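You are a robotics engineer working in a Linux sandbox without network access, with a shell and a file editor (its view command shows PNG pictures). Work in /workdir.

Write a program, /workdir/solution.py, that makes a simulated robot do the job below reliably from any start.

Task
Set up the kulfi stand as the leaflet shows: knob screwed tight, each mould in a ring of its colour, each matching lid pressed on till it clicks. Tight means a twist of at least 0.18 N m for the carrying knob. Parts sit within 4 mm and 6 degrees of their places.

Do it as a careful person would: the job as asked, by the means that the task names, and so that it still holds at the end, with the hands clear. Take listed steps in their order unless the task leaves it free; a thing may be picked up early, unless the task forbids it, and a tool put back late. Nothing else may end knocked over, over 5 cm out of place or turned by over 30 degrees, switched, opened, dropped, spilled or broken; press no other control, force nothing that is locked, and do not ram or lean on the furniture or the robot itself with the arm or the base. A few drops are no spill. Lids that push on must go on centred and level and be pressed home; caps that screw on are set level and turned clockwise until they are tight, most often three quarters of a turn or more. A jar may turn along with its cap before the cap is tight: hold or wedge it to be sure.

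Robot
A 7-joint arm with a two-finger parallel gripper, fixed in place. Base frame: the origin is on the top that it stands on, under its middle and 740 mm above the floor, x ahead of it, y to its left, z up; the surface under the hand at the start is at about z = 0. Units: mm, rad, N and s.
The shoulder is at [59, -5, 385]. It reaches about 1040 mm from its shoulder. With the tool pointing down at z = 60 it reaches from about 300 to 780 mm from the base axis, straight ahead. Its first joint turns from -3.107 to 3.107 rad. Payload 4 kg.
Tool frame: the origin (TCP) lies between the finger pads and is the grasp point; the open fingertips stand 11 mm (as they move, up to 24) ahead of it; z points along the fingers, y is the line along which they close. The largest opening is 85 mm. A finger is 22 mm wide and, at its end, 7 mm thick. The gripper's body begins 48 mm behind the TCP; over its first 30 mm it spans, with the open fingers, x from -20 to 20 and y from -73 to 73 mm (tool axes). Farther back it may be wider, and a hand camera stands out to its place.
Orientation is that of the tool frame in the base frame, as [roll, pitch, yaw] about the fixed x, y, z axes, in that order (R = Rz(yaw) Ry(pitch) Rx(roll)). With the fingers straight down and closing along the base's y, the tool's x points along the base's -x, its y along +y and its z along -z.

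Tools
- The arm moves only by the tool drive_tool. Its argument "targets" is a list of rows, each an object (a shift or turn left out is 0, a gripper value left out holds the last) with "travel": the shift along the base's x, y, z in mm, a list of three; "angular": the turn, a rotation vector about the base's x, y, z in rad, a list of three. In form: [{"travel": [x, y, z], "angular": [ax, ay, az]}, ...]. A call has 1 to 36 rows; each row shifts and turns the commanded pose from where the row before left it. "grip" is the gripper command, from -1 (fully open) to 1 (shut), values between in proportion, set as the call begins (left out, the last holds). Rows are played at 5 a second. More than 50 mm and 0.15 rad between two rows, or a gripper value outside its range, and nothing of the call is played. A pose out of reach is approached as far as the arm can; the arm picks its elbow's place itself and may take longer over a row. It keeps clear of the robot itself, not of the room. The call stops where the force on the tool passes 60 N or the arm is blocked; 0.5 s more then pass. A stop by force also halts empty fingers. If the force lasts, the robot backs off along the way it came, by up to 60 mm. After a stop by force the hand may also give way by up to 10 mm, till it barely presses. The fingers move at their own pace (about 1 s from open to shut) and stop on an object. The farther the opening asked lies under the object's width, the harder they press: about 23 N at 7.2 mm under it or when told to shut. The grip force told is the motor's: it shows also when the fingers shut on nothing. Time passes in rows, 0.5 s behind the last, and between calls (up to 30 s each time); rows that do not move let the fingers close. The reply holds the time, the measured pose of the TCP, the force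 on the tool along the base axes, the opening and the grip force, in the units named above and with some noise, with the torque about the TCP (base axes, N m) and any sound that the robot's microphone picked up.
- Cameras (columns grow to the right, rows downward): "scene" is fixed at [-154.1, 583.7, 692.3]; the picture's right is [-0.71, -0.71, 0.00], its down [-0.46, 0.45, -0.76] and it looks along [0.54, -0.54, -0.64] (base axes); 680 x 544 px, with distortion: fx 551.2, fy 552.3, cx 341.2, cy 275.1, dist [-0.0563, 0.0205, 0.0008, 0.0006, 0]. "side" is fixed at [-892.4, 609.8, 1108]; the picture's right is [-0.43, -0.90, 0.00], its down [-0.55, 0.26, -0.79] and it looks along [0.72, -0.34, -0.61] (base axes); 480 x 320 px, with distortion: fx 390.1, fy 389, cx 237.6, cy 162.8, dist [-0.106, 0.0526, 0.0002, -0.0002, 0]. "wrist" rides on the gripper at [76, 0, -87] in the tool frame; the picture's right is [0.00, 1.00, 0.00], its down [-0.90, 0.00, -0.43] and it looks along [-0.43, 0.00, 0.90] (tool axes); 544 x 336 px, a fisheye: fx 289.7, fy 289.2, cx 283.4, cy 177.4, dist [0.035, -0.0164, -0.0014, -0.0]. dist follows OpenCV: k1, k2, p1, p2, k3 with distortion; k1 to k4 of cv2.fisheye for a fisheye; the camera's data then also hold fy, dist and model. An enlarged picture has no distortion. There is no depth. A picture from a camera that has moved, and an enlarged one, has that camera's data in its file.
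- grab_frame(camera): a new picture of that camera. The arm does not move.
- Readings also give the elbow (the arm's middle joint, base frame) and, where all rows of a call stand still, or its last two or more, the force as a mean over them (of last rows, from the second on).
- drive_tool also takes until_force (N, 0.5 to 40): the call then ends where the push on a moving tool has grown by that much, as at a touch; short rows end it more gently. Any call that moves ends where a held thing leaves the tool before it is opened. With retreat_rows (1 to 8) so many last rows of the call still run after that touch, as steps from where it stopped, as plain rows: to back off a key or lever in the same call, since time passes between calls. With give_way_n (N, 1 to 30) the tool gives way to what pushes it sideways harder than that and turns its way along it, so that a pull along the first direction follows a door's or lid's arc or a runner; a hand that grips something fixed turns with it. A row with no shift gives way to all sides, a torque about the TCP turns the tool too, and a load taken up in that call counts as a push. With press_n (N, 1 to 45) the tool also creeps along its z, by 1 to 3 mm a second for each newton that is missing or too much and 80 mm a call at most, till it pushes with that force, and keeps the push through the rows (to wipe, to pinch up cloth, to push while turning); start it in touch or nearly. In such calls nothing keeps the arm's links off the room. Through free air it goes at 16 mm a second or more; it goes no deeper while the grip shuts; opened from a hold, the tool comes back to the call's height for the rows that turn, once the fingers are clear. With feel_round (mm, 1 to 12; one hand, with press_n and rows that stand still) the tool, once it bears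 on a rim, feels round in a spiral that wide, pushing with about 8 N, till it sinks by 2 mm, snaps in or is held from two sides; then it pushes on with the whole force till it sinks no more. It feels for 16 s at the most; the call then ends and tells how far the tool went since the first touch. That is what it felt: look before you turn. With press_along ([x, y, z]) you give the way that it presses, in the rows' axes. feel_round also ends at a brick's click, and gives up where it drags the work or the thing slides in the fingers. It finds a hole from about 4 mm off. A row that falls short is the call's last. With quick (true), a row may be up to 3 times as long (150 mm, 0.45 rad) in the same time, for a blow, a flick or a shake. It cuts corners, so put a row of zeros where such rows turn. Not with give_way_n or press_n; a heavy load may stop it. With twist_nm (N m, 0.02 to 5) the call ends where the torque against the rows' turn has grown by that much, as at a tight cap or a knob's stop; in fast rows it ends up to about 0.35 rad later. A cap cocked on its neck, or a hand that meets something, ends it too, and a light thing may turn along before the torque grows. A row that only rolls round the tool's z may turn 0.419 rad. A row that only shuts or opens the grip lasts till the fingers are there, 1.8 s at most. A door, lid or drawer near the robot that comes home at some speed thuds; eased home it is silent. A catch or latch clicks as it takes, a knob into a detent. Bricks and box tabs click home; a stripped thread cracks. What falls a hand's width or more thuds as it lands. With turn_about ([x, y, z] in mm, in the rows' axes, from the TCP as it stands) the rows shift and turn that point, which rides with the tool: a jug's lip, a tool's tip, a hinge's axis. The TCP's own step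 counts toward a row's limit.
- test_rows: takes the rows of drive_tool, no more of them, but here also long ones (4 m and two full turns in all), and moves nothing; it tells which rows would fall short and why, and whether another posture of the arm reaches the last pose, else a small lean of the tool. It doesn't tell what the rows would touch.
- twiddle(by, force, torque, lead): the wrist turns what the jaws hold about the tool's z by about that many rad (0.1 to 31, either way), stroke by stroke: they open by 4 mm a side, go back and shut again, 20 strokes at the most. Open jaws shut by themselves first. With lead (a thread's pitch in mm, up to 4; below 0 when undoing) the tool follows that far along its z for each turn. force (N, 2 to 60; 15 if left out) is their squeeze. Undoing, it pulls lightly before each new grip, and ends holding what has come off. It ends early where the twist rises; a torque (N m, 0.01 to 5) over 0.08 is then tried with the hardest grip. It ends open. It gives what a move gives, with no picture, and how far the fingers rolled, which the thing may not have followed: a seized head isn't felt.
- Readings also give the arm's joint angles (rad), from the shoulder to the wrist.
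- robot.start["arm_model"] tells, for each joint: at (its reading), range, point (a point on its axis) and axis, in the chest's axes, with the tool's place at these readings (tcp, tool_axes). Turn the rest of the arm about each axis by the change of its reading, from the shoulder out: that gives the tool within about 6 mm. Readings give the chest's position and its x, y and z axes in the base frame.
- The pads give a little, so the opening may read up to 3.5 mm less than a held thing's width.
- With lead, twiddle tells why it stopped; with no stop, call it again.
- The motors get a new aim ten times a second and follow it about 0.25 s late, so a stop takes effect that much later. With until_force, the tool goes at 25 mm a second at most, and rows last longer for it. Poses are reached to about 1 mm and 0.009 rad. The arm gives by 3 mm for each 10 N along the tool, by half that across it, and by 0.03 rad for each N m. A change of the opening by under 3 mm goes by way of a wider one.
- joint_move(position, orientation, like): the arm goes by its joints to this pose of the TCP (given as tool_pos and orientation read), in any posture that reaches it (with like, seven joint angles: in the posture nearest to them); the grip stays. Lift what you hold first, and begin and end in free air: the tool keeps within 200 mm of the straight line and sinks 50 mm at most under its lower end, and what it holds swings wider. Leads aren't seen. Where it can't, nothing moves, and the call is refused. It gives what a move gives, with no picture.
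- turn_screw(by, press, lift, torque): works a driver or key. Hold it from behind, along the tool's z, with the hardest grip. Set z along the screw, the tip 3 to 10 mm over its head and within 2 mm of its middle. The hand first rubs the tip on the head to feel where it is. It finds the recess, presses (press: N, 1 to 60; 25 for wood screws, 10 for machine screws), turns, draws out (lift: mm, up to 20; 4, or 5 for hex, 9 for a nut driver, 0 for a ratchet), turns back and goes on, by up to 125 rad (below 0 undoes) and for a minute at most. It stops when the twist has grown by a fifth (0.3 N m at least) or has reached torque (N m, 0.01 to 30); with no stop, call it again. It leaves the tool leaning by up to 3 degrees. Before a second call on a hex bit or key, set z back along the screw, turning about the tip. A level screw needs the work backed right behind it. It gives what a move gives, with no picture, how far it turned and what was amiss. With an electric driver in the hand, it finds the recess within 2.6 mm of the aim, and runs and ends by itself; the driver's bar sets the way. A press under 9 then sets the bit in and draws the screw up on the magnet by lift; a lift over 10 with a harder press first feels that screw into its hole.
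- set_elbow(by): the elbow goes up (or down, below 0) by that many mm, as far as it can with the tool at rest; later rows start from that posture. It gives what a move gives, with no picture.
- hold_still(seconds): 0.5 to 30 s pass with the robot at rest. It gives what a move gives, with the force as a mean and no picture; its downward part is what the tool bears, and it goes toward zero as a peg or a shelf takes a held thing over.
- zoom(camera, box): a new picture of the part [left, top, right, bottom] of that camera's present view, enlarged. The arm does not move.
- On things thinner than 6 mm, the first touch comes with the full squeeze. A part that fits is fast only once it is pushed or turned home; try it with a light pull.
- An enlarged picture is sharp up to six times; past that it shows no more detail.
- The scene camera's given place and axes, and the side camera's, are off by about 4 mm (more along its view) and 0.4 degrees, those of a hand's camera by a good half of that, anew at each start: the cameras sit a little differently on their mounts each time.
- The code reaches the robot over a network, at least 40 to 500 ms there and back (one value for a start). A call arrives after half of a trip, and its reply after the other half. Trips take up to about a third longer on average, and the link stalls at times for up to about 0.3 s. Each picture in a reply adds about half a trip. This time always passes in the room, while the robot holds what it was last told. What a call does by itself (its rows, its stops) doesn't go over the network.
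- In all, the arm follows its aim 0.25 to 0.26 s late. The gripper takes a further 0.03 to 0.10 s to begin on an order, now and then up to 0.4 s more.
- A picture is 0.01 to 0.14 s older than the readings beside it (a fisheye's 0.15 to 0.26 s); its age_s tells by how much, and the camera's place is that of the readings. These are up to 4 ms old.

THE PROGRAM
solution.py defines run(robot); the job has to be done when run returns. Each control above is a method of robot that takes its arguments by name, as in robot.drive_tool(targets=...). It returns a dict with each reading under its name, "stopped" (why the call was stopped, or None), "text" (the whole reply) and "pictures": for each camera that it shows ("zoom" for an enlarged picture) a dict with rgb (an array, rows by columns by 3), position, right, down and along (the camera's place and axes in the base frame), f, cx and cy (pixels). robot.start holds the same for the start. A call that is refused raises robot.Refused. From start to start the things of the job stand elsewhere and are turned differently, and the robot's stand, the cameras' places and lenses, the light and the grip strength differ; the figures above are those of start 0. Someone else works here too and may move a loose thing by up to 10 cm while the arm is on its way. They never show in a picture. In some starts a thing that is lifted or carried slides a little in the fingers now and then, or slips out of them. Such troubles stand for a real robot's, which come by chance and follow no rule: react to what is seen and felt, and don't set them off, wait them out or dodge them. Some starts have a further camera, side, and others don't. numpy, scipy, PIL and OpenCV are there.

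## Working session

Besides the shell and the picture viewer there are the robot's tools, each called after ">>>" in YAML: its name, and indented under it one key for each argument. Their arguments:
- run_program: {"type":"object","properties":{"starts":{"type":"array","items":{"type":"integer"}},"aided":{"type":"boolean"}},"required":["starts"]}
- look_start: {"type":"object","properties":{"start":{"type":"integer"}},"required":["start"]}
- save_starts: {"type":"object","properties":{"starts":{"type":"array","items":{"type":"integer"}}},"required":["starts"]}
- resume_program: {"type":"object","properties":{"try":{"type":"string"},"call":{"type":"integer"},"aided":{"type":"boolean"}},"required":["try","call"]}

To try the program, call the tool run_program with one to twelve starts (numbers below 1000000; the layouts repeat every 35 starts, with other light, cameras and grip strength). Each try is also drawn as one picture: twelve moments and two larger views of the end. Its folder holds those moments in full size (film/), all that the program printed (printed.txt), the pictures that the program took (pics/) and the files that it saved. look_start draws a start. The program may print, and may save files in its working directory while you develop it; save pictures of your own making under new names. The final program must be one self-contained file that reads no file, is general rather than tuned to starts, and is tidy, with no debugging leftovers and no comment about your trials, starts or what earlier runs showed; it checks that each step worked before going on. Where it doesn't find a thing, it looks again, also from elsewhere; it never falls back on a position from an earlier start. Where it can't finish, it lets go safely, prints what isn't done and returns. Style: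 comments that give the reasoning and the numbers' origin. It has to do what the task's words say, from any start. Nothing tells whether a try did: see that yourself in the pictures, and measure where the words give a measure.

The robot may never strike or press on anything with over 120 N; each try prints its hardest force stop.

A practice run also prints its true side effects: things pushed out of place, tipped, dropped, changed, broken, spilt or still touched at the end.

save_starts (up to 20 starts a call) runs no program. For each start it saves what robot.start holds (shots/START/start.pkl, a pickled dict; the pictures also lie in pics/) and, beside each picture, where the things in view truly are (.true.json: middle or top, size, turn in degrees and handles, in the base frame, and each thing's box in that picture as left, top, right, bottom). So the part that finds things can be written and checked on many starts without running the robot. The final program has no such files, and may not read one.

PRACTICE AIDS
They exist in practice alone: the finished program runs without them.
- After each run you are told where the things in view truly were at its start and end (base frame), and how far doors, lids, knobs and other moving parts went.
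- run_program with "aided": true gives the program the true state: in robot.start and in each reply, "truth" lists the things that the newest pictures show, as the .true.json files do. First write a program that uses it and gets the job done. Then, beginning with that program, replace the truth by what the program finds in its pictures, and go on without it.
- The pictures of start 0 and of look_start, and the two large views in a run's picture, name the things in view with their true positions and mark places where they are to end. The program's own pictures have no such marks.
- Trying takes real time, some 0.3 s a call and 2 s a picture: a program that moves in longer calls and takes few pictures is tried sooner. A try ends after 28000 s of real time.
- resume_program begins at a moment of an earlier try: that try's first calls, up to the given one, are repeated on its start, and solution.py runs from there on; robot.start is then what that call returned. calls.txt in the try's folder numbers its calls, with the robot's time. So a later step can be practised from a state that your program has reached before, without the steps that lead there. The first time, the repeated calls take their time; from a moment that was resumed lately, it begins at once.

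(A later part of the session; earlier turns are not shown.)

```bash
cd /workdir && ls && cat build.sh && wc -l src/*.py && cat src/p00_head.py src/p10_arm.py src/p20_things.py
```

```text
__pycache__
build.sh
pics
runs
shots
solution.py
src
start0
tmp
#!/bin/bash
# build.sh dev ['{"mould":.5}'] | final
cd /workdir
if [ "$1" = final ]; then cat src/p*.py | grep -v '  # dev$' > solution.py; else cat src/p*.py tmp/spy.py | sed "s/^DROP = {}/DROP = ${2:-{\}}/" > solution.py; fi
python3 -m py_compile solution.py && wc -l solution.py
   67 src/p00_head.py
  146 src/p10_arm.py
  167 src/p20_things.py
  191 src/p30_view.py
  335 src/p40_find.py
  183 src/p50_bench.py
  782 src/p60_job.py
 1871 total
"""Sets up the kulfi stand: spacer, ring rack, knob, six moulds, six lids, in the leaflet's order.

Everything is found with the hand's camera, by pulling edge models of the parts onto the pictures.
Each part is looked at just before it is gripped, again in the hand just before it is put in,
and once more when it has been let go. Units: mm, rad, N; base frame unless said otherwise.
"""
from contextlib import suppress
from dataclasses import dataclass, field, replace
from functools import cache
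from itertools import islice, product

import cv2
import numpy as np
from scipy.spatial.transform import Rotation

UP = np.array([0.0, 0.0, 1.0])
SIXTH = np.pi / 3


class Trouble(Exception):
    """A step did not work."""


def rot(vector):
    return cv2.Rodrigues(np.asarray(vector, float))[0]


def norm(vectors):
    return np.linalg.norm(vectors, axis=-1)


def unit(vectors):
    return vectors / (norm(vectors)[..., None] + 1e-12)


def level(bearing):
    """Level unit vectors with these bearings."""
    return np.stack([np.cos(bearing), np.sin(bearing), np.zeros_like(bearing, float)], -1)


def bearing(vectors):
    return np.arctan2(vectors[..., 1], vectors[..., 0])


def wrap(angle, period=2 * np.pi):
    return (angle + period / 2) % period - period / 2


def block(*ranges):
    """27 points that span a box."""
    return np.stack(np.meshgrid(*(np.linspace(low, high, 3) for low, high in ranges)), -1).reshape(-1, 3)


def best_of(options):
    """Of tuples that begin with a score, the one with the highest."""
    return max(options, key=lambda option: option[0])


def shifted(pose, by):
    """The pose or point, moved by this vector."""
    return pose + np.pad(by, (0, np.shape(pose)[-1] - 3))


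def raised(pose, by):
    """The pose or point, `by` mm higher."""
    return shifted(pose, by * UP)


# ---------------------------------------------------------------- the arm
# A pose is [x, y, z, heading, tilt, bank]: the TCP, the bearing of the hand's camera from it, the
# turn about the fingers' closing line (above 0 the camera rises), and the slope of that line.

SHOULDER = np.array([60.0, 0.0, 385.0])            # on the first joint's axis
UPPER_ARM, FOREARM, WRIST = 421.0, 314.5, 309.5    # between the joints of the arm's model
CAMERA = np.array([76.0, 0.0, -87.0])              # in the tool frame, with right, down and along
CAMERA_AXES = np.array([[0, 1, 0], [-0.903, 0, -0.43], [-0.43, 0, 0.903]])
OPEN = 85.0
SWEEP = np.array([1, 1, 1, 110, 250, 250])         # how far a change of pose moves the hand's far ends


def poses_at(points, heading, tilt=0.0, bank=0.0):
    return np.stack(np.broadcast_arrays(*np.moveaxis(points, -1, 0), heading, tilt, bank), -1).astype(float)


def tool_axes(poses):
    """The tool's x, y and z, as rows."""
    out, tilt, bank = level(poses[..., 3]), poses[..., 4, None], poses[..., 5, None]
    up = UP * np.cos(bank) + np.cross(out, UP) * np.sin(bank)
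    return np.stack([out * np.cos(tilt) + up * np.sin(tilt), np.cross(out, up),
                     out * np.sin(tilt) - up * np.cos(tilt)], -2)


def fingertip(opening):
    """How far the fingertips stand ahead of the TCP: they swing on links of 57.5 mm."""
    return np.sqrt(57.5 ** 2 - (opening / 2 - 5.5) ** 2) - 33


def finger(opening):
    """Sections through a finger from tip to palm, each as its four corners in the tool frame.
    The tip is 22 by 7 mm; the rest was measured in pictures of the hand."""
    tip, y = fingertip(opening), opening / 2
    sections = [(tip, y, y + 7, 11), (tip - 6, y, y + 13, 11), (tip - 30, y, y + 18, 11),
                (tip - 42, y, y + 32, 20), (-65, 0, 62 + 0.16 * opening, 20), (-90, 0, 60, 20)]
    return np.array([[(-x, inner, z), (-x, outer, z), (x, outer, z), (x, inner, z)]
                     for z, inner, outer, x in sections])


def posture(poses):
    """The arm with its elbow up: elbow, wrist, and how far (rad) its joints are from their ends."""
    axes = tool_axes(poses)
    wrist = poses[..., :3] - WRIST * axes[..., 2, :]
    span, way = norm(wrist - SHOULDER), unit(wrist - SHOULDER)
    side = unit(np.cross(UP, way))
    bend = np.arccos(np.clip((span ** 2 - UPPER_ARM ** 2 - FOREARM ** 2) / (2 * UPPER_ARM * FOREARM), -1, 1))
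    rise = np.arctan2(FOREARM * np.sin(bend), UPPER_ARM + FOREARM * np.cos(bend))[..., None]
    elbow = SHOULDER + UPPER_ARM * (way * np.cos(rise) + np.cross(way, side) * np.sin(rise))
    spin = poses[..., 3] - bearing(wrist - SHOULDER)
    # The elbow ends at 2.53 and is slow when nearly straight; the last joint ends at 3.05, but
    # drifts by some tenths as the elbow swings.
    return elbow, wrist, np.min([4 * (2.52 - bend), bend - 0.4, 2.75 - np.abs(spin)], axis=0)


class Arm:
    """Moves start from the measured pose, so a call that ends early cannot mislead the next."""

    def __init__(self, robot):
        self.robot, self.state = robot, robot.start
        self.asked = OPEN    # the opening last asked for
        self.sounds = ""

    @property
    def tcp(self):
        return np.array(self.state["tool_pos"], float)

    @property
    def axes(self):
        return Rotation.from_euler("xyz", self.state["orientation"]).as_matrix().T

    @property
    def pose(self):
        _, y, z = self.axes
        heading = np.arctan2(y[0], -y[1])
        near = bearing(self.tcp - SHOULDER) + sum(self.state["joint angles"][4::2])
        tilt = np.arctan2(z @ level(heading), z @ np.cross(level(heading), y))
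        return poses_at(self.tcp, near + wrap(heading - near), tilt, -np.arcsin(y[2]))

    def drive(self, rows, **options):
        """Plays rows of [shift, turn]. Returns why it stopped, or None."""
        self.state = self.robot.drive_tool(
            targets=[{"travel": row[:3], "angular": row[3:]} for row in np.array(rows, float).tolist()],
            **options)
        self.sounds += str(self.state.get("heard", ""))
        for key in self.state:
            if key.startswith("out of reach") or "leant on" in key:
                raise Trouble(key)
        return self.state["stopped"]

    def rows(self, path):
        """Rows along straight legs; a leg begins and ends at half pace to keep its corners."""
        poses = [self.pose]
        for goal in path:
            start = poses[-1]
            change = goal - start
            count = max(norm(change[:3]) / 46, norm(change[3:]) / 0.135)    # a row: 50 mm, 0.15 rad
            pace = np.ones(1) if count < 0.5 else np.r_[0.5, np.ones(int(np.ceil(count - 1))), 0.5]
            poses += list(start + change * (np.cumsum(pace) / pace.sum())[:, None])
        poses = np.array(poses)
        axes = tool_axes(poses)
        turns = Rotation.from_matrix(axes[1:].transpose(0, 2, 1) @ axes[:-1]).as_rotvec()
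        return np.hstack([np.diff(poses[:, :3], axis=0), turns])

    def follow(self, path, **options):
        """Goes through free air; any stop is trouble. It ends with two still rows, since a picture
        is up to 0.26 s older than the camera's place that comes with it."""
        rows = np.vstack([self.rows(path), np.zeros((2, 6))])
        for part in np.array_split(rows, -(-len(rows) // 36)):
            if self.drive(part, **options):
                raise Trouble(self.state["stopped"])

    def shift(self, by, step=25, **options):
        count = max(1, int(np.ceil(norm(by) / step)))
        return self.drive([np.r_[by / count, 0, 0, 0]] * count, **options)

    def roll(self, by):
        """Turns the upright tool about its own axis, for which a row may be 0.419 rad."""
        count = int(abs(by) / 0.35) + 1
        if self.drive([np.r_[0, 0, 0, -self.axes[2] * by / count]] * count):
            raise Trouble(self.state["stopped"])

    def settle(self, pose, point=np.zeros(3), within=0.5):
        """Takes out the 1 to 3 mm that the joints' friction leaves, at a point in the tool frame."""
        goal = pose[:3] + point @ tool_axes(pose)
        for _ in range(5):
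            error = goal - self.tcp - point @ self.axes
            if norm(error * [1, 1, 0.4]) < within:
                return
            if self.shift(0.7 * error):
                raise Trouble(self.state["stopped"])

    def grip(self, opening):
        self.asked = opening
        self.drive([np.zeros(6)], grip=float(np.clip(1 - 2 * opening / OPEN, -1, 1)))

    def raise_elbow(self):
        """The elbow swings aside as the hand turns; the checks for reach and room assume it up."""
        if self.state["elbow"][2] < posture(self.pose)[0][2] - 60 or abs(self.state["joint angles"][2]) > 1.1:
            self.state = self.robot.set_elbow(by=300)

    @property
    def twisted(self):
        """Whether the shoulder or the wrist has flipped over, which leaves little room to turn."""
        joints = self.state["joint angles"]
        return abs(joints[2]) > 1.1 or (abs(joints[4]) > 1.6 and joints[5] < -0.2)

# ---------------------------------------------------------------- the kit
# Sizes were measured in close pictures. A thing's own frame has its origin in the middle of its
# underside and z along its axis.

def circle(z, radius, middle=0.0):
    """Edge points about 3 mm apart, each with its tangent."""
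    out = level(np.linspace(0, 2 * np.pi, int(np.clip(2 * radius, 24, 120)), endpoint=False))
    return np.stack([middle + radius * out + z * UP, np.cross(UP, out)], 1)


def line(start, end):
    """Edge points about 4 mm apart, each with its tangent."""
    points = np.linspace(start, end, int(norm(end - start) / 4) + 2)[1:-1]
    return np.stack([points, 0 * points + unit(end - start)], 1)


RINGS = 62 * level(SIXTH * np.arange(6))    # the rack's rings, and the stand's seats under them
SEAT_TOP = 11


def rings(z, *radii):
    return [circle(z, radius, middle) for middle in RINGS for radius in radii]


COLOURS = ("pink", "yellow", "green")


@dataclass(frozen=True, eq=False, repr=False)
class Kind:
    name: str
    count: int
    outline: tuple        # (z, radius) up the round body
    face: list            # the level edges that show from above, all at one height
    edges: list           # further edges, which have others close beside them
    radius: float         # of the room that it takes
    colours: tuple = ("",)
    grip_z: float = 0     # the height at which the pads hold it,
    width: float = 0      # its width there,
    depth: float = 0      # and how far the fingertips reach beyond
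    seat: float = 0       # the height of its underside when it is put on the stand,
    entry: float = 0      # and where it can first touch on the way there
    release: float = 8    # how much wider the fingers open to let it go

    @property
    def height(self):
        return self.outline[-1][0]

    @property
    def lying(self):
        """How far its axis leans when it lies on its foot's edge and its widest part."""
        z, radius = max(self.outline, key=lambda point: point[1])
        return np.pi / 2 - np.arctan2(radius - self.outline[0][1], z)


STAND = Kind("stand", 1, ((7, 6.5), (72, 6.5), (74, 4), (87, 3.5)),
             [circle(7, 85.1)], rings(SEAT_TOP, 15.85) + [circle(87, 3.1)], 85)
SPACER = Kind("spacer", 1, ((0, 12), (36, 12)), [circle(36, 11.85), circle(36, 8.2)], [circle(0, 11.5)], 12,
              ("white",), grip_z=28, width=24, depth=10, seat=7, entry=87)
RACK = Kind("rack", 1, ((6, 13), (30, 13)), rings(6, 24.85, 18.8), [circle(30, 12.95)], 87,
            grip_z=20, width=26, depth=9, seat=43, entry=87)
KNOB = Kind("knob", 1, ((0, 11), (14, 11), (22, 8), (34, 8), (41, 15), (53, 15), (57, 12)),
            [circle(53, 14.95)], [circle(57, 11.55), circle(41, 15), circle(0, 10.8)], 15,
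            ("black",), grip_z=47, width=30, depth=10, seat=80, entry=87)
MOULD = Kind("mould", 6, ((0, 13), (80, 20)), [circle(80, 18.7), circle(80, 19.9)], [circle(0, 13)], 20,
             COLOURS, grip_z=77, width=40, depth=15, seat=7, entry=49)
LID = Kind("lid", 6, ((0, 23), (12, 23), (13, 22)), [circle(12.7, 22.35)], [circle(0, 22.9), circle(0, 20.4)], 23,
           COLOURS, grip_z=7, width=46, depth=4.3, seat=77, entry=87, release=5)    # lids are only 16 mm apart
PARTS = (SPACER, RACK, KNOB, MOULD, LID)    # in the leaflet's order


# The robot's own base plate (a box: middle, half sizes) and its foot, column and mast (posts:
# middle of the lower end, radius, height), as measured in the pictures.
PLATE = np.array([10, 32, 68]), np.array([110, 183, 13])
POSTS = ((0, 0, 0), 135, 55), ((60, 0, 80), 60, 370), ((-40, 160, 80), 40, 820)


def signed_distance(beyond):
    """From a body, given how far a point is beyond each of its pairs of faces; below 0 inside."""
    return norm(np.maximum(beyond, 0)) + np.minimum(beyond.max(-1), 0)


def cylinder_distance(points, radius, height):
    return signed_distance(np.stack([norm(points[..., :2]) - radius,
                                     np.abs(points[..., 2] - height / 2) - height / 2], -1))


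def robot_distance(points):
    return np.min([signed_distance(np.abs(points - PLATE[0]) - PLATE[1]),
                   *(cylinder_distance(points - foot, radius, height) for foot, radius, height in POSTS)], 0)


@dataclass(eq=False)
class Thing:
    kind: Kind
    at: np.ndarray
    axes: np.ndarray = field(default_factory=lambda: np.eye(3))    # its x, y and z, as rows
    colour: str = ""

    def __str__(self):
        return f"{self.colour} {self.kind.name}".strip()

    def world(self, points):
        return self.at + points @ self.axes

    def own(self, points):
        return (points - self.at) @ self.axes.T

    @property
    def middle(self):
        return self.world(UP * self.kind.height / 2)

    @property
    def turn(self):
        return bearing(self.axes[0])

    @property
    def lowest(self):
        z, radius = np.transpose(self.kind.outline)
        return self.at[2] + np.min(z * self.axes[2, 2] - radius * norm(self.axes[2, :2]))

    @property
    def standing(self):
        """Whether it is upright on the table."""
        return self.axes[2, 2] > 0.99 and abs(self.at[2]) < 3.5

    def leaning(self, lean, toward, middle):
        """A copy with its middle there and its top leaning toward this bearing."""
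        axes = rot(lean * level(toward + np.pi / 2)).T
        return replace(self, at=middle - axes[2] * self.kind.height / 2, axes=axes)

    def moved(self, shift, turn=(0, 0, 0), about=None):
        """A copy, turned (by default about its origin) and shifted."""
        about, matrix = self.at if about is None else about, rot(turn).T
        return replace(self, at=about + shift + (self.at - about) @ matrix, axes=self.axes @ matrix)

    def edges(self, eye, fine=True):
        """Edge points and tangents in its own frame: the circles, and the flanks as seen from `eye`."""
        eye, found = self.own(eye), self.kind.face + (self.kind.edges if fine or self.axes[2, 2] < 0.9 else [])
        for (z0, r0), (z1, r1) in zip(self.kind.outline, self.kind.outline[1:]):
            # A line of sight grazes a cone where its normal is square to that line.
            cosine = (r0 + (r1 - r0) * (eye[2] - z0) / (z1 - z0)) / (norm(eye[:2]) + 1e-6)
            if z1 - z0 > 10 and abs(cosine) < 0.95:
                for side in (-1, 1):
                    out = level(bearing(eye) + side * np.arccos(cosine))
                    found = found + [line(r0 * out + z0 * UP, r1 * out + z1 * UP)]
        return np.concatenate(found).transpose(1, 0, 2)

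    def hides(self, points, eye):
        """Which points lie behind its body, taken a little smaller so as not to hide its own edges."""
        z, radius = np.transpose(self.kind.outline)
        points, half = self.own(points), UP * self.kind.height / 2
        sight = unit(self.own(eye) - points)
        along = ((half - points) * sight).sum(1)[:, None] + np.linspace(-1, 1, 24) * np.hypot(half[2], radius.max())
        probes = points[:, None] + sight[:, None] * along[..., None]
        room = np.interp(probes[..., 2], np.clip(z, z[0] + 1, z[-1] - 1), radius - 0.7, 0, 0)
        return ((norm(probes[..., :2]) < room) & (along > 0)).any(1)

    def distance(self, points):
        """From its surface; a stand or a rack counts as a disc round its body."""
        points, kind = self.own(points), self.kind
        body = cylinder_distance(points, np.interp(points[..., 2], *np.transpose(kind.outline)), kind.height)
        return np.minimum(body, cylinder_distance(points, kind.radius, 8)) if kind in (STAND, RACK) else body

    def corners(self):
        return self.world(np.concatenate([circle(*point)[::3, 0] for point in self.kind.outline]))
```

```bash
cd /workdir && cat src/p30_view.py
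```

```text
# ---------------------------------------------------------------- pictures

EDGE = 0.008    # the least slope, in log colour per pixel, that stands out from the wood's grain
MOUNT_ERROR = (3, 3, 3, 0.005, 0.005, 0.005)    # how far the hand's camera may sit off its given place


class View:
    """A picture with its camera model. `mount` corrects the camera's given place: a shift and a
    turn, both in the camera's own axes. `hand` is (TCP, tool axes, opening) for the hand's camera."""

    def __init__(self, picture, mount=np.zeros(6), hand=None):
        self.given = (np.array(picture["position"], float),
                      np.array([picture[k] for k in ("right", "down", "along")], float))
        self.f = np.array([picture["f"], picture.get("fy", picture["f"])])
        self.c = np.array([picture["cx"], picture["cy"]])
        self.model, self.dist, self.hand = picture.get("model"), picture.get("dist"), hand
        self.remount(mount)
        # Logarithms make an edge as strong in shade as in light; the offset tames dark grain.
        # Brightness counts half, since shadows and grain change little else.
        log = cv2.GaussianBlur(np.log(picture["rgb"].astype(np.float32) + 14), (0, 0), 0.6)
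        self.image = log - log.mean(-1, keepdims=True) / 2
        self.size = np.array(log.shape[1::-1])
        self.table = np.ones(log.shape[:2], np.uint8)    # where the table is in sight
        if hand:
            for side in (1, -1):
                sections = hand[0] + finger(hand[2]) * [1.1, side, 1] @ hand[1]
                for pair in zip(sections[:-1], sections[1:]):
                    self.blank(np.concatenate(pair))
        self.table = cv2.erode(self.table, np.ones((7, 7), np.uint8), borderValue=0)
        self.clear = self.table.copy()                   # where the fingers hide nothing
        self.blank(PLATE[0] + PLATE[1] * block(*[(-1, 1)] * 3))
        for foot, radius, height in POSTS:
            self.blank(np.concatenate([circle(z, radius, foot)[::8, 0] for z in (0, height)]))

    def blank(self, corners):
        """Marks the convex body with these corners as hiding the table."""
        points = np.linspace(corners[:, None], corners[None], 12).reshape(-1, 3)
        points = points[(points - self.eye) @ self.axes[2] > 10]
        if len(points):
            cv2.fillConvexPoly(self.table, cv2.convexHull(self.project(points).astype(np.int32)), 0)

    def remount(self, mount):
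        position, axes = self.given
        self.eye = position + mount[:3] @ axes
        self.axes = rot(mount[3:]).T @ axes

    def project(self, points):
        x, y, z = np.moveaxis((points - self.eye) @ self.axes.T, -1, 0)
        if self.model == "fisheye":
            r = np.hypot(x, y) + 1e-9
            angle = np.minimum(np.arctan2(r, z), 1.5)
            gain = angle * np.polyval([*self.dist[::-1], 1], angle ** 2) / r
        else:
            gain = 1 / np.maximum(z, 1e-3)    # an enlarged picture has no distortion
        return np.clip(np.stack([x * gain, y * gain], -1) * self.f + self.c, -1e4, 1e4)

    def sample(self, pixels, image=None):
        grid = pixels.astype(np.float32)
        out = cv2.remap(self.image if image is None else image, grid if grid.ndim == 3 else grid[None],
                        None, cv2.INTER_LINEAR)
        return out if grid.ndim == 3 else out[0]

    def sees(self, points, things=()):
        """Which points are in the picture, and behind neither the fingers nor these things.
        What hides the table is taken to hide only low points."""
        pixels = self.project(points)
        seen = np.where(points[:, 2] < 50, self.sample(pixels, self.table), self.sample(pixels, self.clear)) > 0
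        for thing in things:
            aside = norm(np.cross(unit(points - self.eye), thing.middle - self.eye))
            near = seen & (aside < 50)
            if near.any():
                seen[near] = ~thing.hides(points[near], self.eye)
        return seen

    def match(self, points, tangents, sided, reach):
        """Looks for an edge up to `reach` mm across each model point; where `sided`, for one that is
        brighter on its right. Returns the pixels found, the normals, the edges' slopes and the pixels per mm."""
        pixels = self.project(points)
        along = unit(self.project(points + 0.2 * tangents) - pixels)
        normal = np.stack([-along[:, 1], along[:, 0]], -1)
        scale = self.f[0] / norm(points - self.eye)
        span = np.maximum(reach * scale, 1.5)
        n = int(np.clip(np.ceil(span.max() * 1.5), 4, 40))
        steps = np.linspace(-1, 1, 2 * n + 1)
        line = pixels[:, None] + normal[:, None] * (span[:, None] * steps)[..., None]
        # Colour difference across the edge, averaged over three places along it.
        slope = sum(self.sample(line + (0.75 * normal + s * along)[:, None])
                    - self.sample(line + (s * along - 0.75 * normal)[:, None]) for s in (-1.2, 0, 1.2))
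        slope = np.sqrt((slope ** 2).mean(-1)) / 4.5 * ~(sided[:, None] & (slope.sum(-1) < 0))
        peak = np.zeros_like(slope)
        peak[:, 1:-1] = (slope[:, 1:-1] >= slope[:, :-2]) & (slope[:, 1:-1] > slope[:, 2:])
        # The square root and the bell let a near, weaker edge win over a far, stronger one.
        best = np.clip((peak * np.sqrt(slope) * np.exp(-steps ** 2)).argmax(1), 1, 2 * n - 1)
        row = np.arange(len(points))
        a, b, c = (slope[row, best + k] for k in (-1, 0, 1))
        between = np.clip((a - c) / np.minimum(2 * (a - 2 * b + c), -1e-9), -0.5, 0.5)
        found = pixels + normal * (span * (best + between - n) / n)[:, None]
        return found, normal, b * peak[row, best], scale


def fit(views, build, prior, reaches, others=(), remount=False):
    """Pulls the edges of the things `build(values)` onto the pictures' edges, from values of 0.

    `prior` is how large each value is expected to be, `reaches` how far (mm) to look for edges,
    from coarse to fine; `others` may hide edges. With `remount` the last six values are the camera's mount.
    Returns the values and the share of the edge points in sight that lie on an edge."""
    prior = np.array(prior, float)
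    values, share = np.zeros(len(prior)), 0.0

    def misfits(values, matches):
        things, out = build(values), []
        for view, points, keep, found, normal, scale in matches:
            if remount:
                view.remount(values[-6:])
            points = np.concatenate([thing.world(own) for thing, own in zip(things, points)])[keep]
            out.append(((view.project(points) - found) * normal).sum(1) / scale)
        return np.concatenate(out)

    rounds = [reach for reach in reaches for _ in range(4)]
    while rounds:
        reach = rounds.pop(0)
        things, matches, slopes = build(values), [], []
        for view in views:
            if remount:
                view.remount(values[-6:])
            own, tangents = zip(*(thing.edges(view.eye, fine=reach < 2.5) for thing in things))
            points = np.concatenate([thing.world(p) for thing, p in zip(things, own)])
            tangents = np.concatenate([t @ thing.axes for thing, t in zip(things, tangents)])
            # A seat has three edges within 3 mm; the one modelled lies between its dark wall and its bright top.
            sided = np.concatenate([(thing.kind is STAND) & (p[:, 2] == SEAT_TOP) for thing, p in zip(things, own)])
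            keep = view.sees(points, [*things, *others])
            if keep.sum() >= 12:
                found, normal, slope, scale = view.match(points[keep], tangents[keep], sided[keep], reach)
                matches.append((view, own, keep, found, normal, scale))
                slopes.append(slope)
        if not matches:
            return values, 0.0
        slope = np.concatenate(slopes)
        # An edge is placed to about half a pixel, and the models hold to about a quarter mm.
        noise = np.hypot(0.5 / np.concatenate([match[-1] for match in matches]), 0.25)
        misfit = misfits(values, matches)
        jacobian = np.stack([(misfits(values + 1e-3 * step, matches) - misfit) / 1e-3
                             for step in np.diag(prior)], 1)
        move = np.zeros(len(values))
        for _ in range(4):
            left = (misfit + jacobian @ move) / np.hypot(noise, 0.3 * reach)
            weight = np.clip(slope / EDGE - 0.5, 0, 1) / (1 + left ** 2) ** 2
            weighted = jacobian.T * (weight / noise ** 2 / 4)    # neighbours share their errors
            move = -np.linalg.solve(weighted @ jacobian + np.eye(len(values)),
                                    weighted @ misfit + values / prior)
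        values = values + move * prior
        if np.abs(jacobian @ move).mean() < 0.04 * reach:    # settled: on to the next reach
            rounds = [r for r in rounds if r < reach]
        share = np.mean((slope > EDGE) & (np.abs(misfit + jacobian @ move) < 1.5 * noise))
    return values, share


def fit_standing(views, thing, reaches, others=()):
    """Fits where a thing stands and how it is turned."""
    def build(v):
        return [thing.moved([v[0], v[1], 0], v[2] * UP)]
    values, share = fit(views, build, [2 * reaches[0], 2 * reaches[0], 0.1], reaches, others)
    return build(values)[0], share


def fit_free(views, thing, reaches, others=()):
    """Fits a thing that may lie anyhow."""
    def build(v):
        return [thing.moved(v[:3], v[3:], thing.middle)]
    values, share = fit(views, build, [reaches[0]] * 3 + [0.25] * 3, reaches, others)
    return build(values)[0], share


def fit_held(view, thing):
    """Fits a thing in the fingers. It may have slid, swung or spun there, but mostly has not."""
    pivot, axes = thing.world(UP * thing.kind.grip_z), view.hand[1]

    def attempt(slid=0, swung=0, spun=0, reaches=(6, 3, 1.5, 1, 0.7)):
        def build(v):
            return [thing.moved(v[:3] - slid * UP, (v[3:] + [0, swung, spun]) @ axes, pivot)]
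        # One picture shows distance poorly, so the height is held to the value tried.
        prior = [reaches[0] / 1.5] * 2 + [0.15 + 0.7 * (slid != 0), 0.015, 0.08, 0.08]
        values, share = fit([view], build, prior, reaches)
        return share - 0.1 * (slid != 0) - 0.1 * abs(swung) - 0.005 * reaches[0], build(values)[0], share

    starts = list(product((0, 3, 6, 9, 13, -4, -8), (0, -0.15, 0.15, -0.35, 0.35)))
    best = best_of([attempt(reaches=(3, 1.5, 1, 0.7)), *(attempt(*start) for start in starts)])
    if thing.kind is RACK and best[2] < 0.65:    # a step of 0.06 rad moves its rings by under their width
        best = best_of(attempt(*start, spun) for start in starts for spun in 0.06 * np.arange(-4, 5))
    return best[1:]
```

```bash
cd /workdir && cat src/p40_find.py
```

```text
# ---------------------------------------------------------------- finding things

class Plan:
    """The pictures, thrown onto level planes over a rectangle of the table. What lies in a plane
    keeps its true shape there and falls on the same spot from every picture."""

    def __init__(self, views, low, high, step):
        self.views, self.low, self.step = views, np.array(low, float), step
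        x, y = np.meshgrid(*(np.arange(a, b, step) for a, b in zip(low, high)))
        self.points = np.stack([x, y, 0 * x], -1)
        self.known_edges = {}

    def layers(self, z):
        """For each picture, its colours in the plane and how much they count."""
        points = raised(self.points, z)
        for view in self.views:
            pixels = view.project(points)
            seen = cv2.erode(view.sample(pixels, view.table), np.ones((3, 3), np.uint8))
            yield view.sample(pixels), seen * ((view.eye[2] - z) / norm(points - view.eye)) ** 3

    def edges(self, z, faint=0.02):
        """Edge directions as complex numbers (doubled angle, length up to 1), and where they are known.
        A slope of 0.02 per mm is above the grain and below the weakest edge of a part."""
        total, weights = 0, 1e-3
        for image, weight in self.layers(z):
            dx, dy = (cv2.Sobel(image, -1, *order) / (8 * self.step) for order in ((1, 0), (0, 1)))
            total += weight * ((dx + 1j * dy) ** 2).sum(-1) / ((dx ** 2 + dy ** 2).sum(-1) + faint ** 2)
            weights += weight
        return total / weights, weights > 0.02

    def peaks(self, score, least, apart):
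        size = int(2 * apart / self.step) + 1
        found = np.argwhere((score > least) & (score == cv2.dilate(score, np.ones((size, size), np.uint8))))
        return sorted(map(tuple, found), key=lambda cell: -score[cell])

    def correlate(self, image, points, weights=1.0):
        """For each cell, the weighted mean of the image at these offsets from it."""
        half = int(np.abs(points[:, :2]).max() / self.step) + 2
        kernel = np.zeros((2 * half + 1,) * 2)
        np.add.at(kernel, tuple((np.round(points[:, 1::-1] / self.step).astype(int) + half).T), weights)
        return cv2.filter2D(image.astype(float), -1, kernel / len(points))

    def match(self, points, tangents):
        """For each cell, how well these level edges are matched when shifted there."""
        z = round(points[:, 2].mean())
        if z not in self.known_edges:
            self.known_edges[z] = self.edges(z)
        (edges, known), normals = self.known_edges[z], -np.exp(2j * bearing(tangents))
        return (sum(self.correlate(part(edges), points, part(normals)) for part in (np.real, np.imag))
                / np.maximum(self.correlate(known, points), 0.7))

    def candidates(self, kind, z=0):
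        """Where the face of this kind is matched when it stands at height z, best first."""
        points, tangents = np.concatenate(kind.face).transpose(1, 0, 2)
        turns = [rot(turn * UP).T for turn in (np.arange(0, SIXTH, 0.08) if kind is RACK else [0])]
        scores = [self.match(raised(points @ axes, z), tangents @ axes) for axes in turns]
        score, best = np.max(scores, 0), np.argmax(scores, 0)
        return [(score[cell], Thing(kind, raised(self.points[cell], z), turns[best[cell]]))
                for cell in self.peaks(score, 0.25, min(kind.radius, 30))]

    def stain(self, colour):
        """A function that gives, for the plane at a height, the share of the pictures with this colour
        there, less what is usual round about. One picture alone counts for half."""
        stains = []
        for view, (image, weight) in zip(self.views, self.layers(0)):
            wood = np.median(image[weight >= 0.2 * weight.max()], 0)
            stains.append((colour_name(*tone(view.image - wood)) == colour) * view.table.astype(np.float32))

        @cache
        def layer(z):
            pixels = [view.project(raised(self.points, z)) for view in self.views]
            share = (sum(view.sample(p, stain) for view, p, stain in zip(self.views, pixels, stains))
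                     / np.maximum(sum(view.sample(p, view.table) for view, p in zip(self.views, pixels)), 2))
            return share - 0.7 * cv2.GaussianBlur(share, (0, 0), 30 / self.step)
        return layer

    def cells(self, points):
        return tuple(np.clip(np.round((points[..., k] - self.low[k]) / self.step).astype(int),
                             0, self.points.shape[1 - k] - 1) for k in (1, 0))

    def paper(self, z):
        """From 0 to 1: how much bluer than the wood and the walls. Unseen spots get 0.3."""
        total, weights = 0.003, 0.01
        for image, weight in self.layers(z):
            blue = image[..., 2] - image[..., 0]
            if (weight > 0.05).any():
                total += weight * np.clip((blue - np.quantile(blue[weight > 0.05], 0.3)) / 0.3, 0, 1)
                weights += weight
        return total / weights


def tone(colours):
    """Brightness, red over green and blue over green, of colours as a View holds them."""
    red, green, blue = np.moveaxis(colours, -1, 0)
    return (red + green + blue) * 2 / 3, red - green, blue - green


def tint(views, thing, points, others):
    """The tone at these points of a thing, against the wood round it, which takes out the light
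    and the camera's cast."""
    wood = thing.at * [1, 1, 0] + np.concatenate([circle(0, thing.kind.radius + d)[:, 0] for d in (20, 35)])
    found = []
    for view in views:
        own, round_it = view.sees(points, others), view.sees(wood, [thing, *others])
        if own.mean() > 0.3 and round_it.sum() > 10:
            found.append(np.median(view.sample(view.project(points[own])), 0)
                         - np.median(view.sample(view.project(wood[round_it])), 0))
    return tone(np.median(found, 0) if found else np.zeros(3))


def colour_name(bright, red, blue):
    """By the hue. Against wood, pink lies at about 40 degrees, yellow at -80, green at -140, and
    black and white, which are only less brown, at 120."""
    hue = np.degrees(np.arctan2(blue, red))
    grey = (80 < hue) & (hue < 165)
    return np.select([np.hypot(red, blue) < np.where(grey, 0.08, 0.2), grey & (bright < -0.25), grey,
                      np.abs(hue - 45) <= 35, np.abs(hue + 78) <= 32, np.abs(hue) > 110],
                     ["", "black", "white", *COLOURS], "")


def recognise(views, thing, others):
    """Fits the thing to the nearest pictures. Returns it, and how well its edges and colour bear it out."""
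    kind, top = thing.kind, thing.world(thing.kind.face[0][:, 0])
    views = sorted((view for view in views if view.sees(top, others).mean() > 0.5),
                   key=lambda view: norm(view.eye - thing.at))[:6 if kind is LID else 3]    # a lid may glare
    thing, share = fit_standing(views[:3], thing, (4, 2.5, 1.5, 1.2), others)
    if share < 0.3:
        return thing, 0
    if kind is RACK:
        right = set(colour_name(*ring_tints(views, thing, others).T)) >= set(COLOURS)
    else:
        # The top's colour is read inside its rim; there a mould is dark, and a lid is not.
        patch = circle(kind.height, 10 if kind is SPACER else 0.55 * kind.radius)[:, 0]
        bright, *hue = tint(views, thing, thing.world(patch), others)
        thing.colour = str(colour_name(bright, *hue))
        right = thing.colour in kind.colours and (kind is not MOULD or bright < -0.4)
        log('     recognise', thing, thing.at, '%.2f' % share, np.r_[bright, hue], len(views))  # dev
    return thing, right * share * len(views)


def ring_tints(views, rack, others):
    return np.array([tint(views, rack, rack.world(circle(6, 22, middle)[:, 0]), others) for middle in RINGS])


def ring_colours(views, rack, others):
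    """Opposite rings are alike. Of the three pairs, pink has the most red and blue, green the least red."""
    _, red, blue = ring_tints(views, rack, others).reshape(2, 3, 3).mean(0).T
    pink, green = np.argmax(red + blue), np.argmin(red)
    if pink == green or np.ptp(red) < 0.2:
        raise Trouble("the rings' colours are not to be made out")
    return ["pink" if k % 3 == pink else "green" if k % 3 == green else "yellow" for k in range(6)]


def find_parts(plan, kinds, present):
    """The parts that stand upright in a plan, apart from the things `present`, each with how sure it is."""
    candidates = [(score + (kind is RACK), thing) for kind in kinds for score, thing in plan.candidates(kind)[:30]]
    found = {}
    for score, thing in sorted(candidates, key=lambda candidate: -candidate[0]):
        others, room = [*present, *found], 0.6 * min(thing.kind.radius, 25)
        if score > 0.42 and all(other.distance(thing.at + 4 * UP) > room for other in others):
            thing, support = recognise(plan.views, thing, others)
            if support:
                found[thing] = support
    return found


def lies(part):
    """The ways in which a part can rest where it is: upright, on its side and, unless both ends
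    are alike, on its head. The rack is too wide to turn over."""
    ways = [(0, 0)] + [(part.kind.lying, k * np.pi / 6) for k in range(12)] + [(np.pi, 0)] * (part.kind is not SPACER)
    ways = [part] if part.kind is RACK else [part.leaning(lean, toward, part.middle) for lean, toward in ways]
    return [way.moved((part.lowest - way.lowest) * UP) for way in ways]


def can_lie(thing, others):
    """Whether it rests on the table or over the stand (the first of the others), in reach, and
    inside nothing that it does not fit on."""
    middle = thing.middle
    over_stand = norm((middle - others[0].at)[:2]) < 110

    def fits_on(other):
        return (over_stand and thing.axes[2, 2] > 0.97 and norm((middle - other.at)[:2]) < 6
                and (other.kind is MOULD if thing.kind is LID else thing.kind is not MOULD))

    return (-4 < thing.lowest < (135 if over_stand else 8)
            and all(other.kind is RACK or other.distance(middle) > 3 or fits_on(other) for other in others)
            and 170 < norm((middle - SHOULDER)[:2]) < 1000 and abs(bearing(middle - SHOULDER)) < 2.1)


def best_guess(views, guesses, others):
    """Fits each guess. The best has the most edge points found, less half of those missed.
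    Returns it and the share found."""
    def ranked(things, reaches):
        fits = [fit_free(views, thing, reaches, others) for thing in things]
        return sorted(((thing, share) for thing, share in fits if can_lie(thing, others)), key=lambda fitted: -worth(*fitted))

    def worth(thing, share):
        return (1.5 * share - 0.5) * sum(view.sees(thing.world(thing.edges(view.eye)[0]), [thing, *others]).sum()
                                         for view in views)

    fits = ranked([thing for thing, _ in ranked(guesses, (9, 5, 3))[:5]], (3, 1.5, 1))
    if not fits:
        return None, 0
    # Coarse steps mix up edges that lie close together, so the best spot is tried afresh with fine ones.
    best = fits[0][0]
    fits = ranked([best, best.moved(0, np.pi * best.axes[0], best.middle), *lies(best)], (2, 1.5, 1)) or fits
    log('     guesses', *('%s %s %.2f %d |' % (t.middle.round(), t.axes[2].round(1), s, worth(t, s)) for t, s in fits[:4]))  # dev
    return fits[0]


def find_strayed(plan, part, others):
    """Guesses, best first, at a part that may lie anyhow on the table or on the stand, from its
    outline and colour as seen from above."""
    kind = part.kind
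    guesses = [guess for z in (0, RACK.seat, RACK.entry) for guess in plan.candidates(kind, z)[:8]] if kind is RACK else []
    for view in plan.views:
        for other in others:
            if other.colour == part.colour:
                view.blank(other.corners())
    stain, away = plan.stain(part.colour), norm((plan.points - others[0].at)[..., :2])
    body = np.concatenate([circle(z, 0.7 * np.interp(z, *np.transpose(kind.outline)))[::3, 0]
                           for z in np.linspace(2, kind.height - 2, 8)])
    for floor in (0, 7, 49, 88) * (kind is not RACK):    # the table, the stand, the rack, the moulds
        for way in lies(Thing(kind, floor * UP, colour=part.colour)):
            z = floor + kind.height if abs(way.axes[2, 2]) > 0.9 else way.middle[2]    # its top, or its flanks
            points, tangents = way.edges(1e4 * UP)
            points, tangents = way.world(points), tangents @ way.axes
            keep = (np.abs(points[:, 2] - z) < 5) & (np.abs(tangents[:, 2]) < 0.5)
            score = plan.match(points[keep], tangents[keep]) + plan.correlate(stain(round(z)), way.world(body))
            # Outline and colour each give up to 1; a part in plain sight has over 1.2.
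            found = ((score[cell], way.moved(plan.points[cell]))
                     for cell in plan.peaks(score * (floor == 0 or away < 105), 0.7, 15)[:20])
            guesses += islice((guess for guess in found if can_lie(guess[1], others)), 4)
    guesses.sort(key=lambda guess: -guess[0])
    log('     stained', *('%s %.2f |' % (g.middle.round(), s) for k, (s, g) in enumerate(guesses) if all(norm((g.middle - h.middle)[:2]) > 20 for _, h in guesses[:k])))  # dev
    return [guess for _, guess in guesses]


class Leaflet(Thing):
    """An A3 card that leans back by 30 degrees on two struts, over a flat base.
    Its x points back from the middle of the card's foot."""
    HALF, FOOT, HEIGHT, LEAN, BASE = 210, 5.5, 265, np.tan(np.radians(30)), 195
    CARD = np.array([(0, -HALF, FOOT), (0, HALF, FOOT), (150, HALF, HEIGHT), (150, -HALF, HEIGHT)])
    KIND = Kind("leaflet", 1, ((0, 0), (1, 0)), [line(a, b) for a, b in zip(CARD, np.roll(CARD, 1, 0))], [], 0)

    def corners(self):
        return self.world(np.concatenate([self.CARD, self.CARD[:2] + [self.BASE, 0, 0]]))

    def distance(self, points):
        back, across, z = np.moveaxis(self.own(points), -1, 0)
        front = ((z - self.FOOT) * self.LEAN - back) / np.hypot(1, self.LEAN)
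        hollow = np.min([-front - 14, z - self.FOOT, np.abs(across) - 150], 0)    # behind it, outside the struts
        return np.max([front, back - self.BASE, np.abs(across) - self.HALF, z - self.HEIGHT, hollow], 0)

    def print_seen(self, views):
        """How much detail on its face is alike from different sides, as only a flat print's is."""
        across, z = np.meshgrid(np.arange(-200, 200, 5), np.arange(10, 150, 5))
        details = []
        for view in views:
            pixels = view.project(self.world(np.stack([z * self.LEAN, across, z], -1)))
            sharp, blurred = (cv2.GaussianBlur(view.sample(pixels), (0, 0), sigma) for sigma in (1.5, 4))
            details.append((sharp - blurred) * cv2.erode(view.sample(pixels, view.table), np.ones((9, 9)))[..., None])
        return np.mean(np.sum(details, 0) ** 2 - np.sum(np.square(details), 0))


def find_leaflet(plan):
    """Every spot on the border of a papery patch is tried as the middle of its foot. The table's
    own edge can look like that too, so the print decides between the best spots."""
    heights = (0, 60, 120, 180)
    paper = [plan.paper(z) for z in heights]
    slope = np.stack(np.gradient(cv2.GaussianBlur(paper[0], (0, 0), 10 / plan.step))[::-1], -1)
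    border = norm(slope) / plan.step > 0.008
    feet = plan.points[border]
    backs = bearing(slope[border])[:, None, None] + np.radians(np.arange(-9, 9.1, 1.5))[:, None]
    inner, ends = np.linspace(-1, 1, 9) * (Leaflet.HALF - 8), np.array([-1, 1]) * (Leaflet.HALF + 8)

    def mean(layer, across, back):
        points = feet[:, None, None] + level(backs + np.pi / 2) * across[:, None] + level(backs) * back
        return layer[plan.cells(points)].mean(-1)

    score = mean(paper[0], inner, 5) - mean(paper[0], inner, -7)
    for z, layer in zip(heights, paper):
        score += (mean(layer, inner, z * Leaflet.LEAN + 5) - mean(layer, ends, z * Leaflet.LEAN + 5)) / 2
    found = []
    for _ in range(5):
        best = np.unravel_index(score.argmax(), score.shape)
        leaflet = Leaflet(Leaflet.KIND, feet[best[0]], rot(backs[best][0] * UP).T)
        found.append(fit_standing(plan.views, leaflet, (12, 6, 4))[0])
        log('   leaflet?', leaflet.at, '%.1f %.2f ->' % (np.degrees(leaflet.turn), score[best]), found[-1].at, '%.1f print %.4f' % (np.degrees(found[-1].turn), found[-1].print_seen(plan.views)))  # dev
        score[norm(feet - leaflet.at) < 120] = 0
    leaflet = max(found, key=lambda leaflet: leaflet.print_seen(plan.views))

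    def attempt(start):
        def build(v):
            return [leaflet.moved(start + [v[0], v[1], 0], v[2] * UP)]
        values, share = fit(plan.views, build, [8, 8, 0.03, *MOUNT_ERROR], (6, 4, 2.5), remount=True)
        return share, build(values)[0]

    # The frames of its print run close to its edges, so the last fit starts from several spots.
    return best_of(map(attempt, [0 * UP, *(7 * level(SIXTH * np.arange(6)))]))[1]


def find_walls(plan, leaflet, things):
    """Walls have the table's colour, but a dark band shows where they meet it. They run about
    square to the leaflet, beyond it and all the things. Returns rows of (normal, distance, height)."""
    total, weights, disc = 0, 1e-3, np.ones((int(40 / plan.step) | 1,) * 2, np.uint8)
    wooden = cv2.dilate(plan.paper(0), disc) < 0.5
    for image, weight in plan.layers(0):
        weight = weight * cv2.erode((weight > 0).astype(np.uint8), disc) * wooden
        # The band is a fifth darker than what is beside it; the grain is much fainter.
        total += weight * np.clip(cv2.morphologyEx(image.mean(-1), cv2.MORPH_BLACKHAT, disc) / 0.08, 0, 1)
        weights += weight
    points, dark = plan.points[weights > 0.02], (total / weights)[weights > 0.02]
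    inside = np.array([*leaflet.corners(), *(thing.at for thing in things)])
    sizes = np.array([0] * 6 + [thing.kind.radius for thing in things])

    def band(angle):
        """How dark the darkest line with this normal is, and the wall that it shows."""
        normal, along = level(angle), level(angle + np.pi / 2)
        beside = np.abs(points @ along - inside.mean(0) @ along) < 550
        bins = np.maximum(points[beside] @ normal / plan.step, 0).astype(int)
        share = np.bincount(bins, dark[beside], 999) / (np.bincount(bins, None, 999) + 60 / plan.step)
        extent = (inside @ normal + sizes).max()
        share[:int(max(extent - 5, 400) / plan.step)] = 0    # the robot itself needs 400
        if share.max() < 0.35:
            # The table goes on, with other people's things on it: a fence keeps the hand above them.
            return share.max(), (normal, extent + 90, Leaflet.HEIGHT)
        # By touch, a wall is 11 mm beyond where its band begins.
        return share.max(), (normal, np.argmax(share > 0.75 * share.max()) * plan.step + 11, np.inf)

    sides = leaflet.turn + np.pi / 2 * np.arange(-1, 2)
    askew = max(np.radians(np.arange(-12, 12.1, 0.5)), key=lambda a: sum(band(side + a)[0] ** 4 for side in sides))
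    return [band(side + askew)[1] for side in sides]
```

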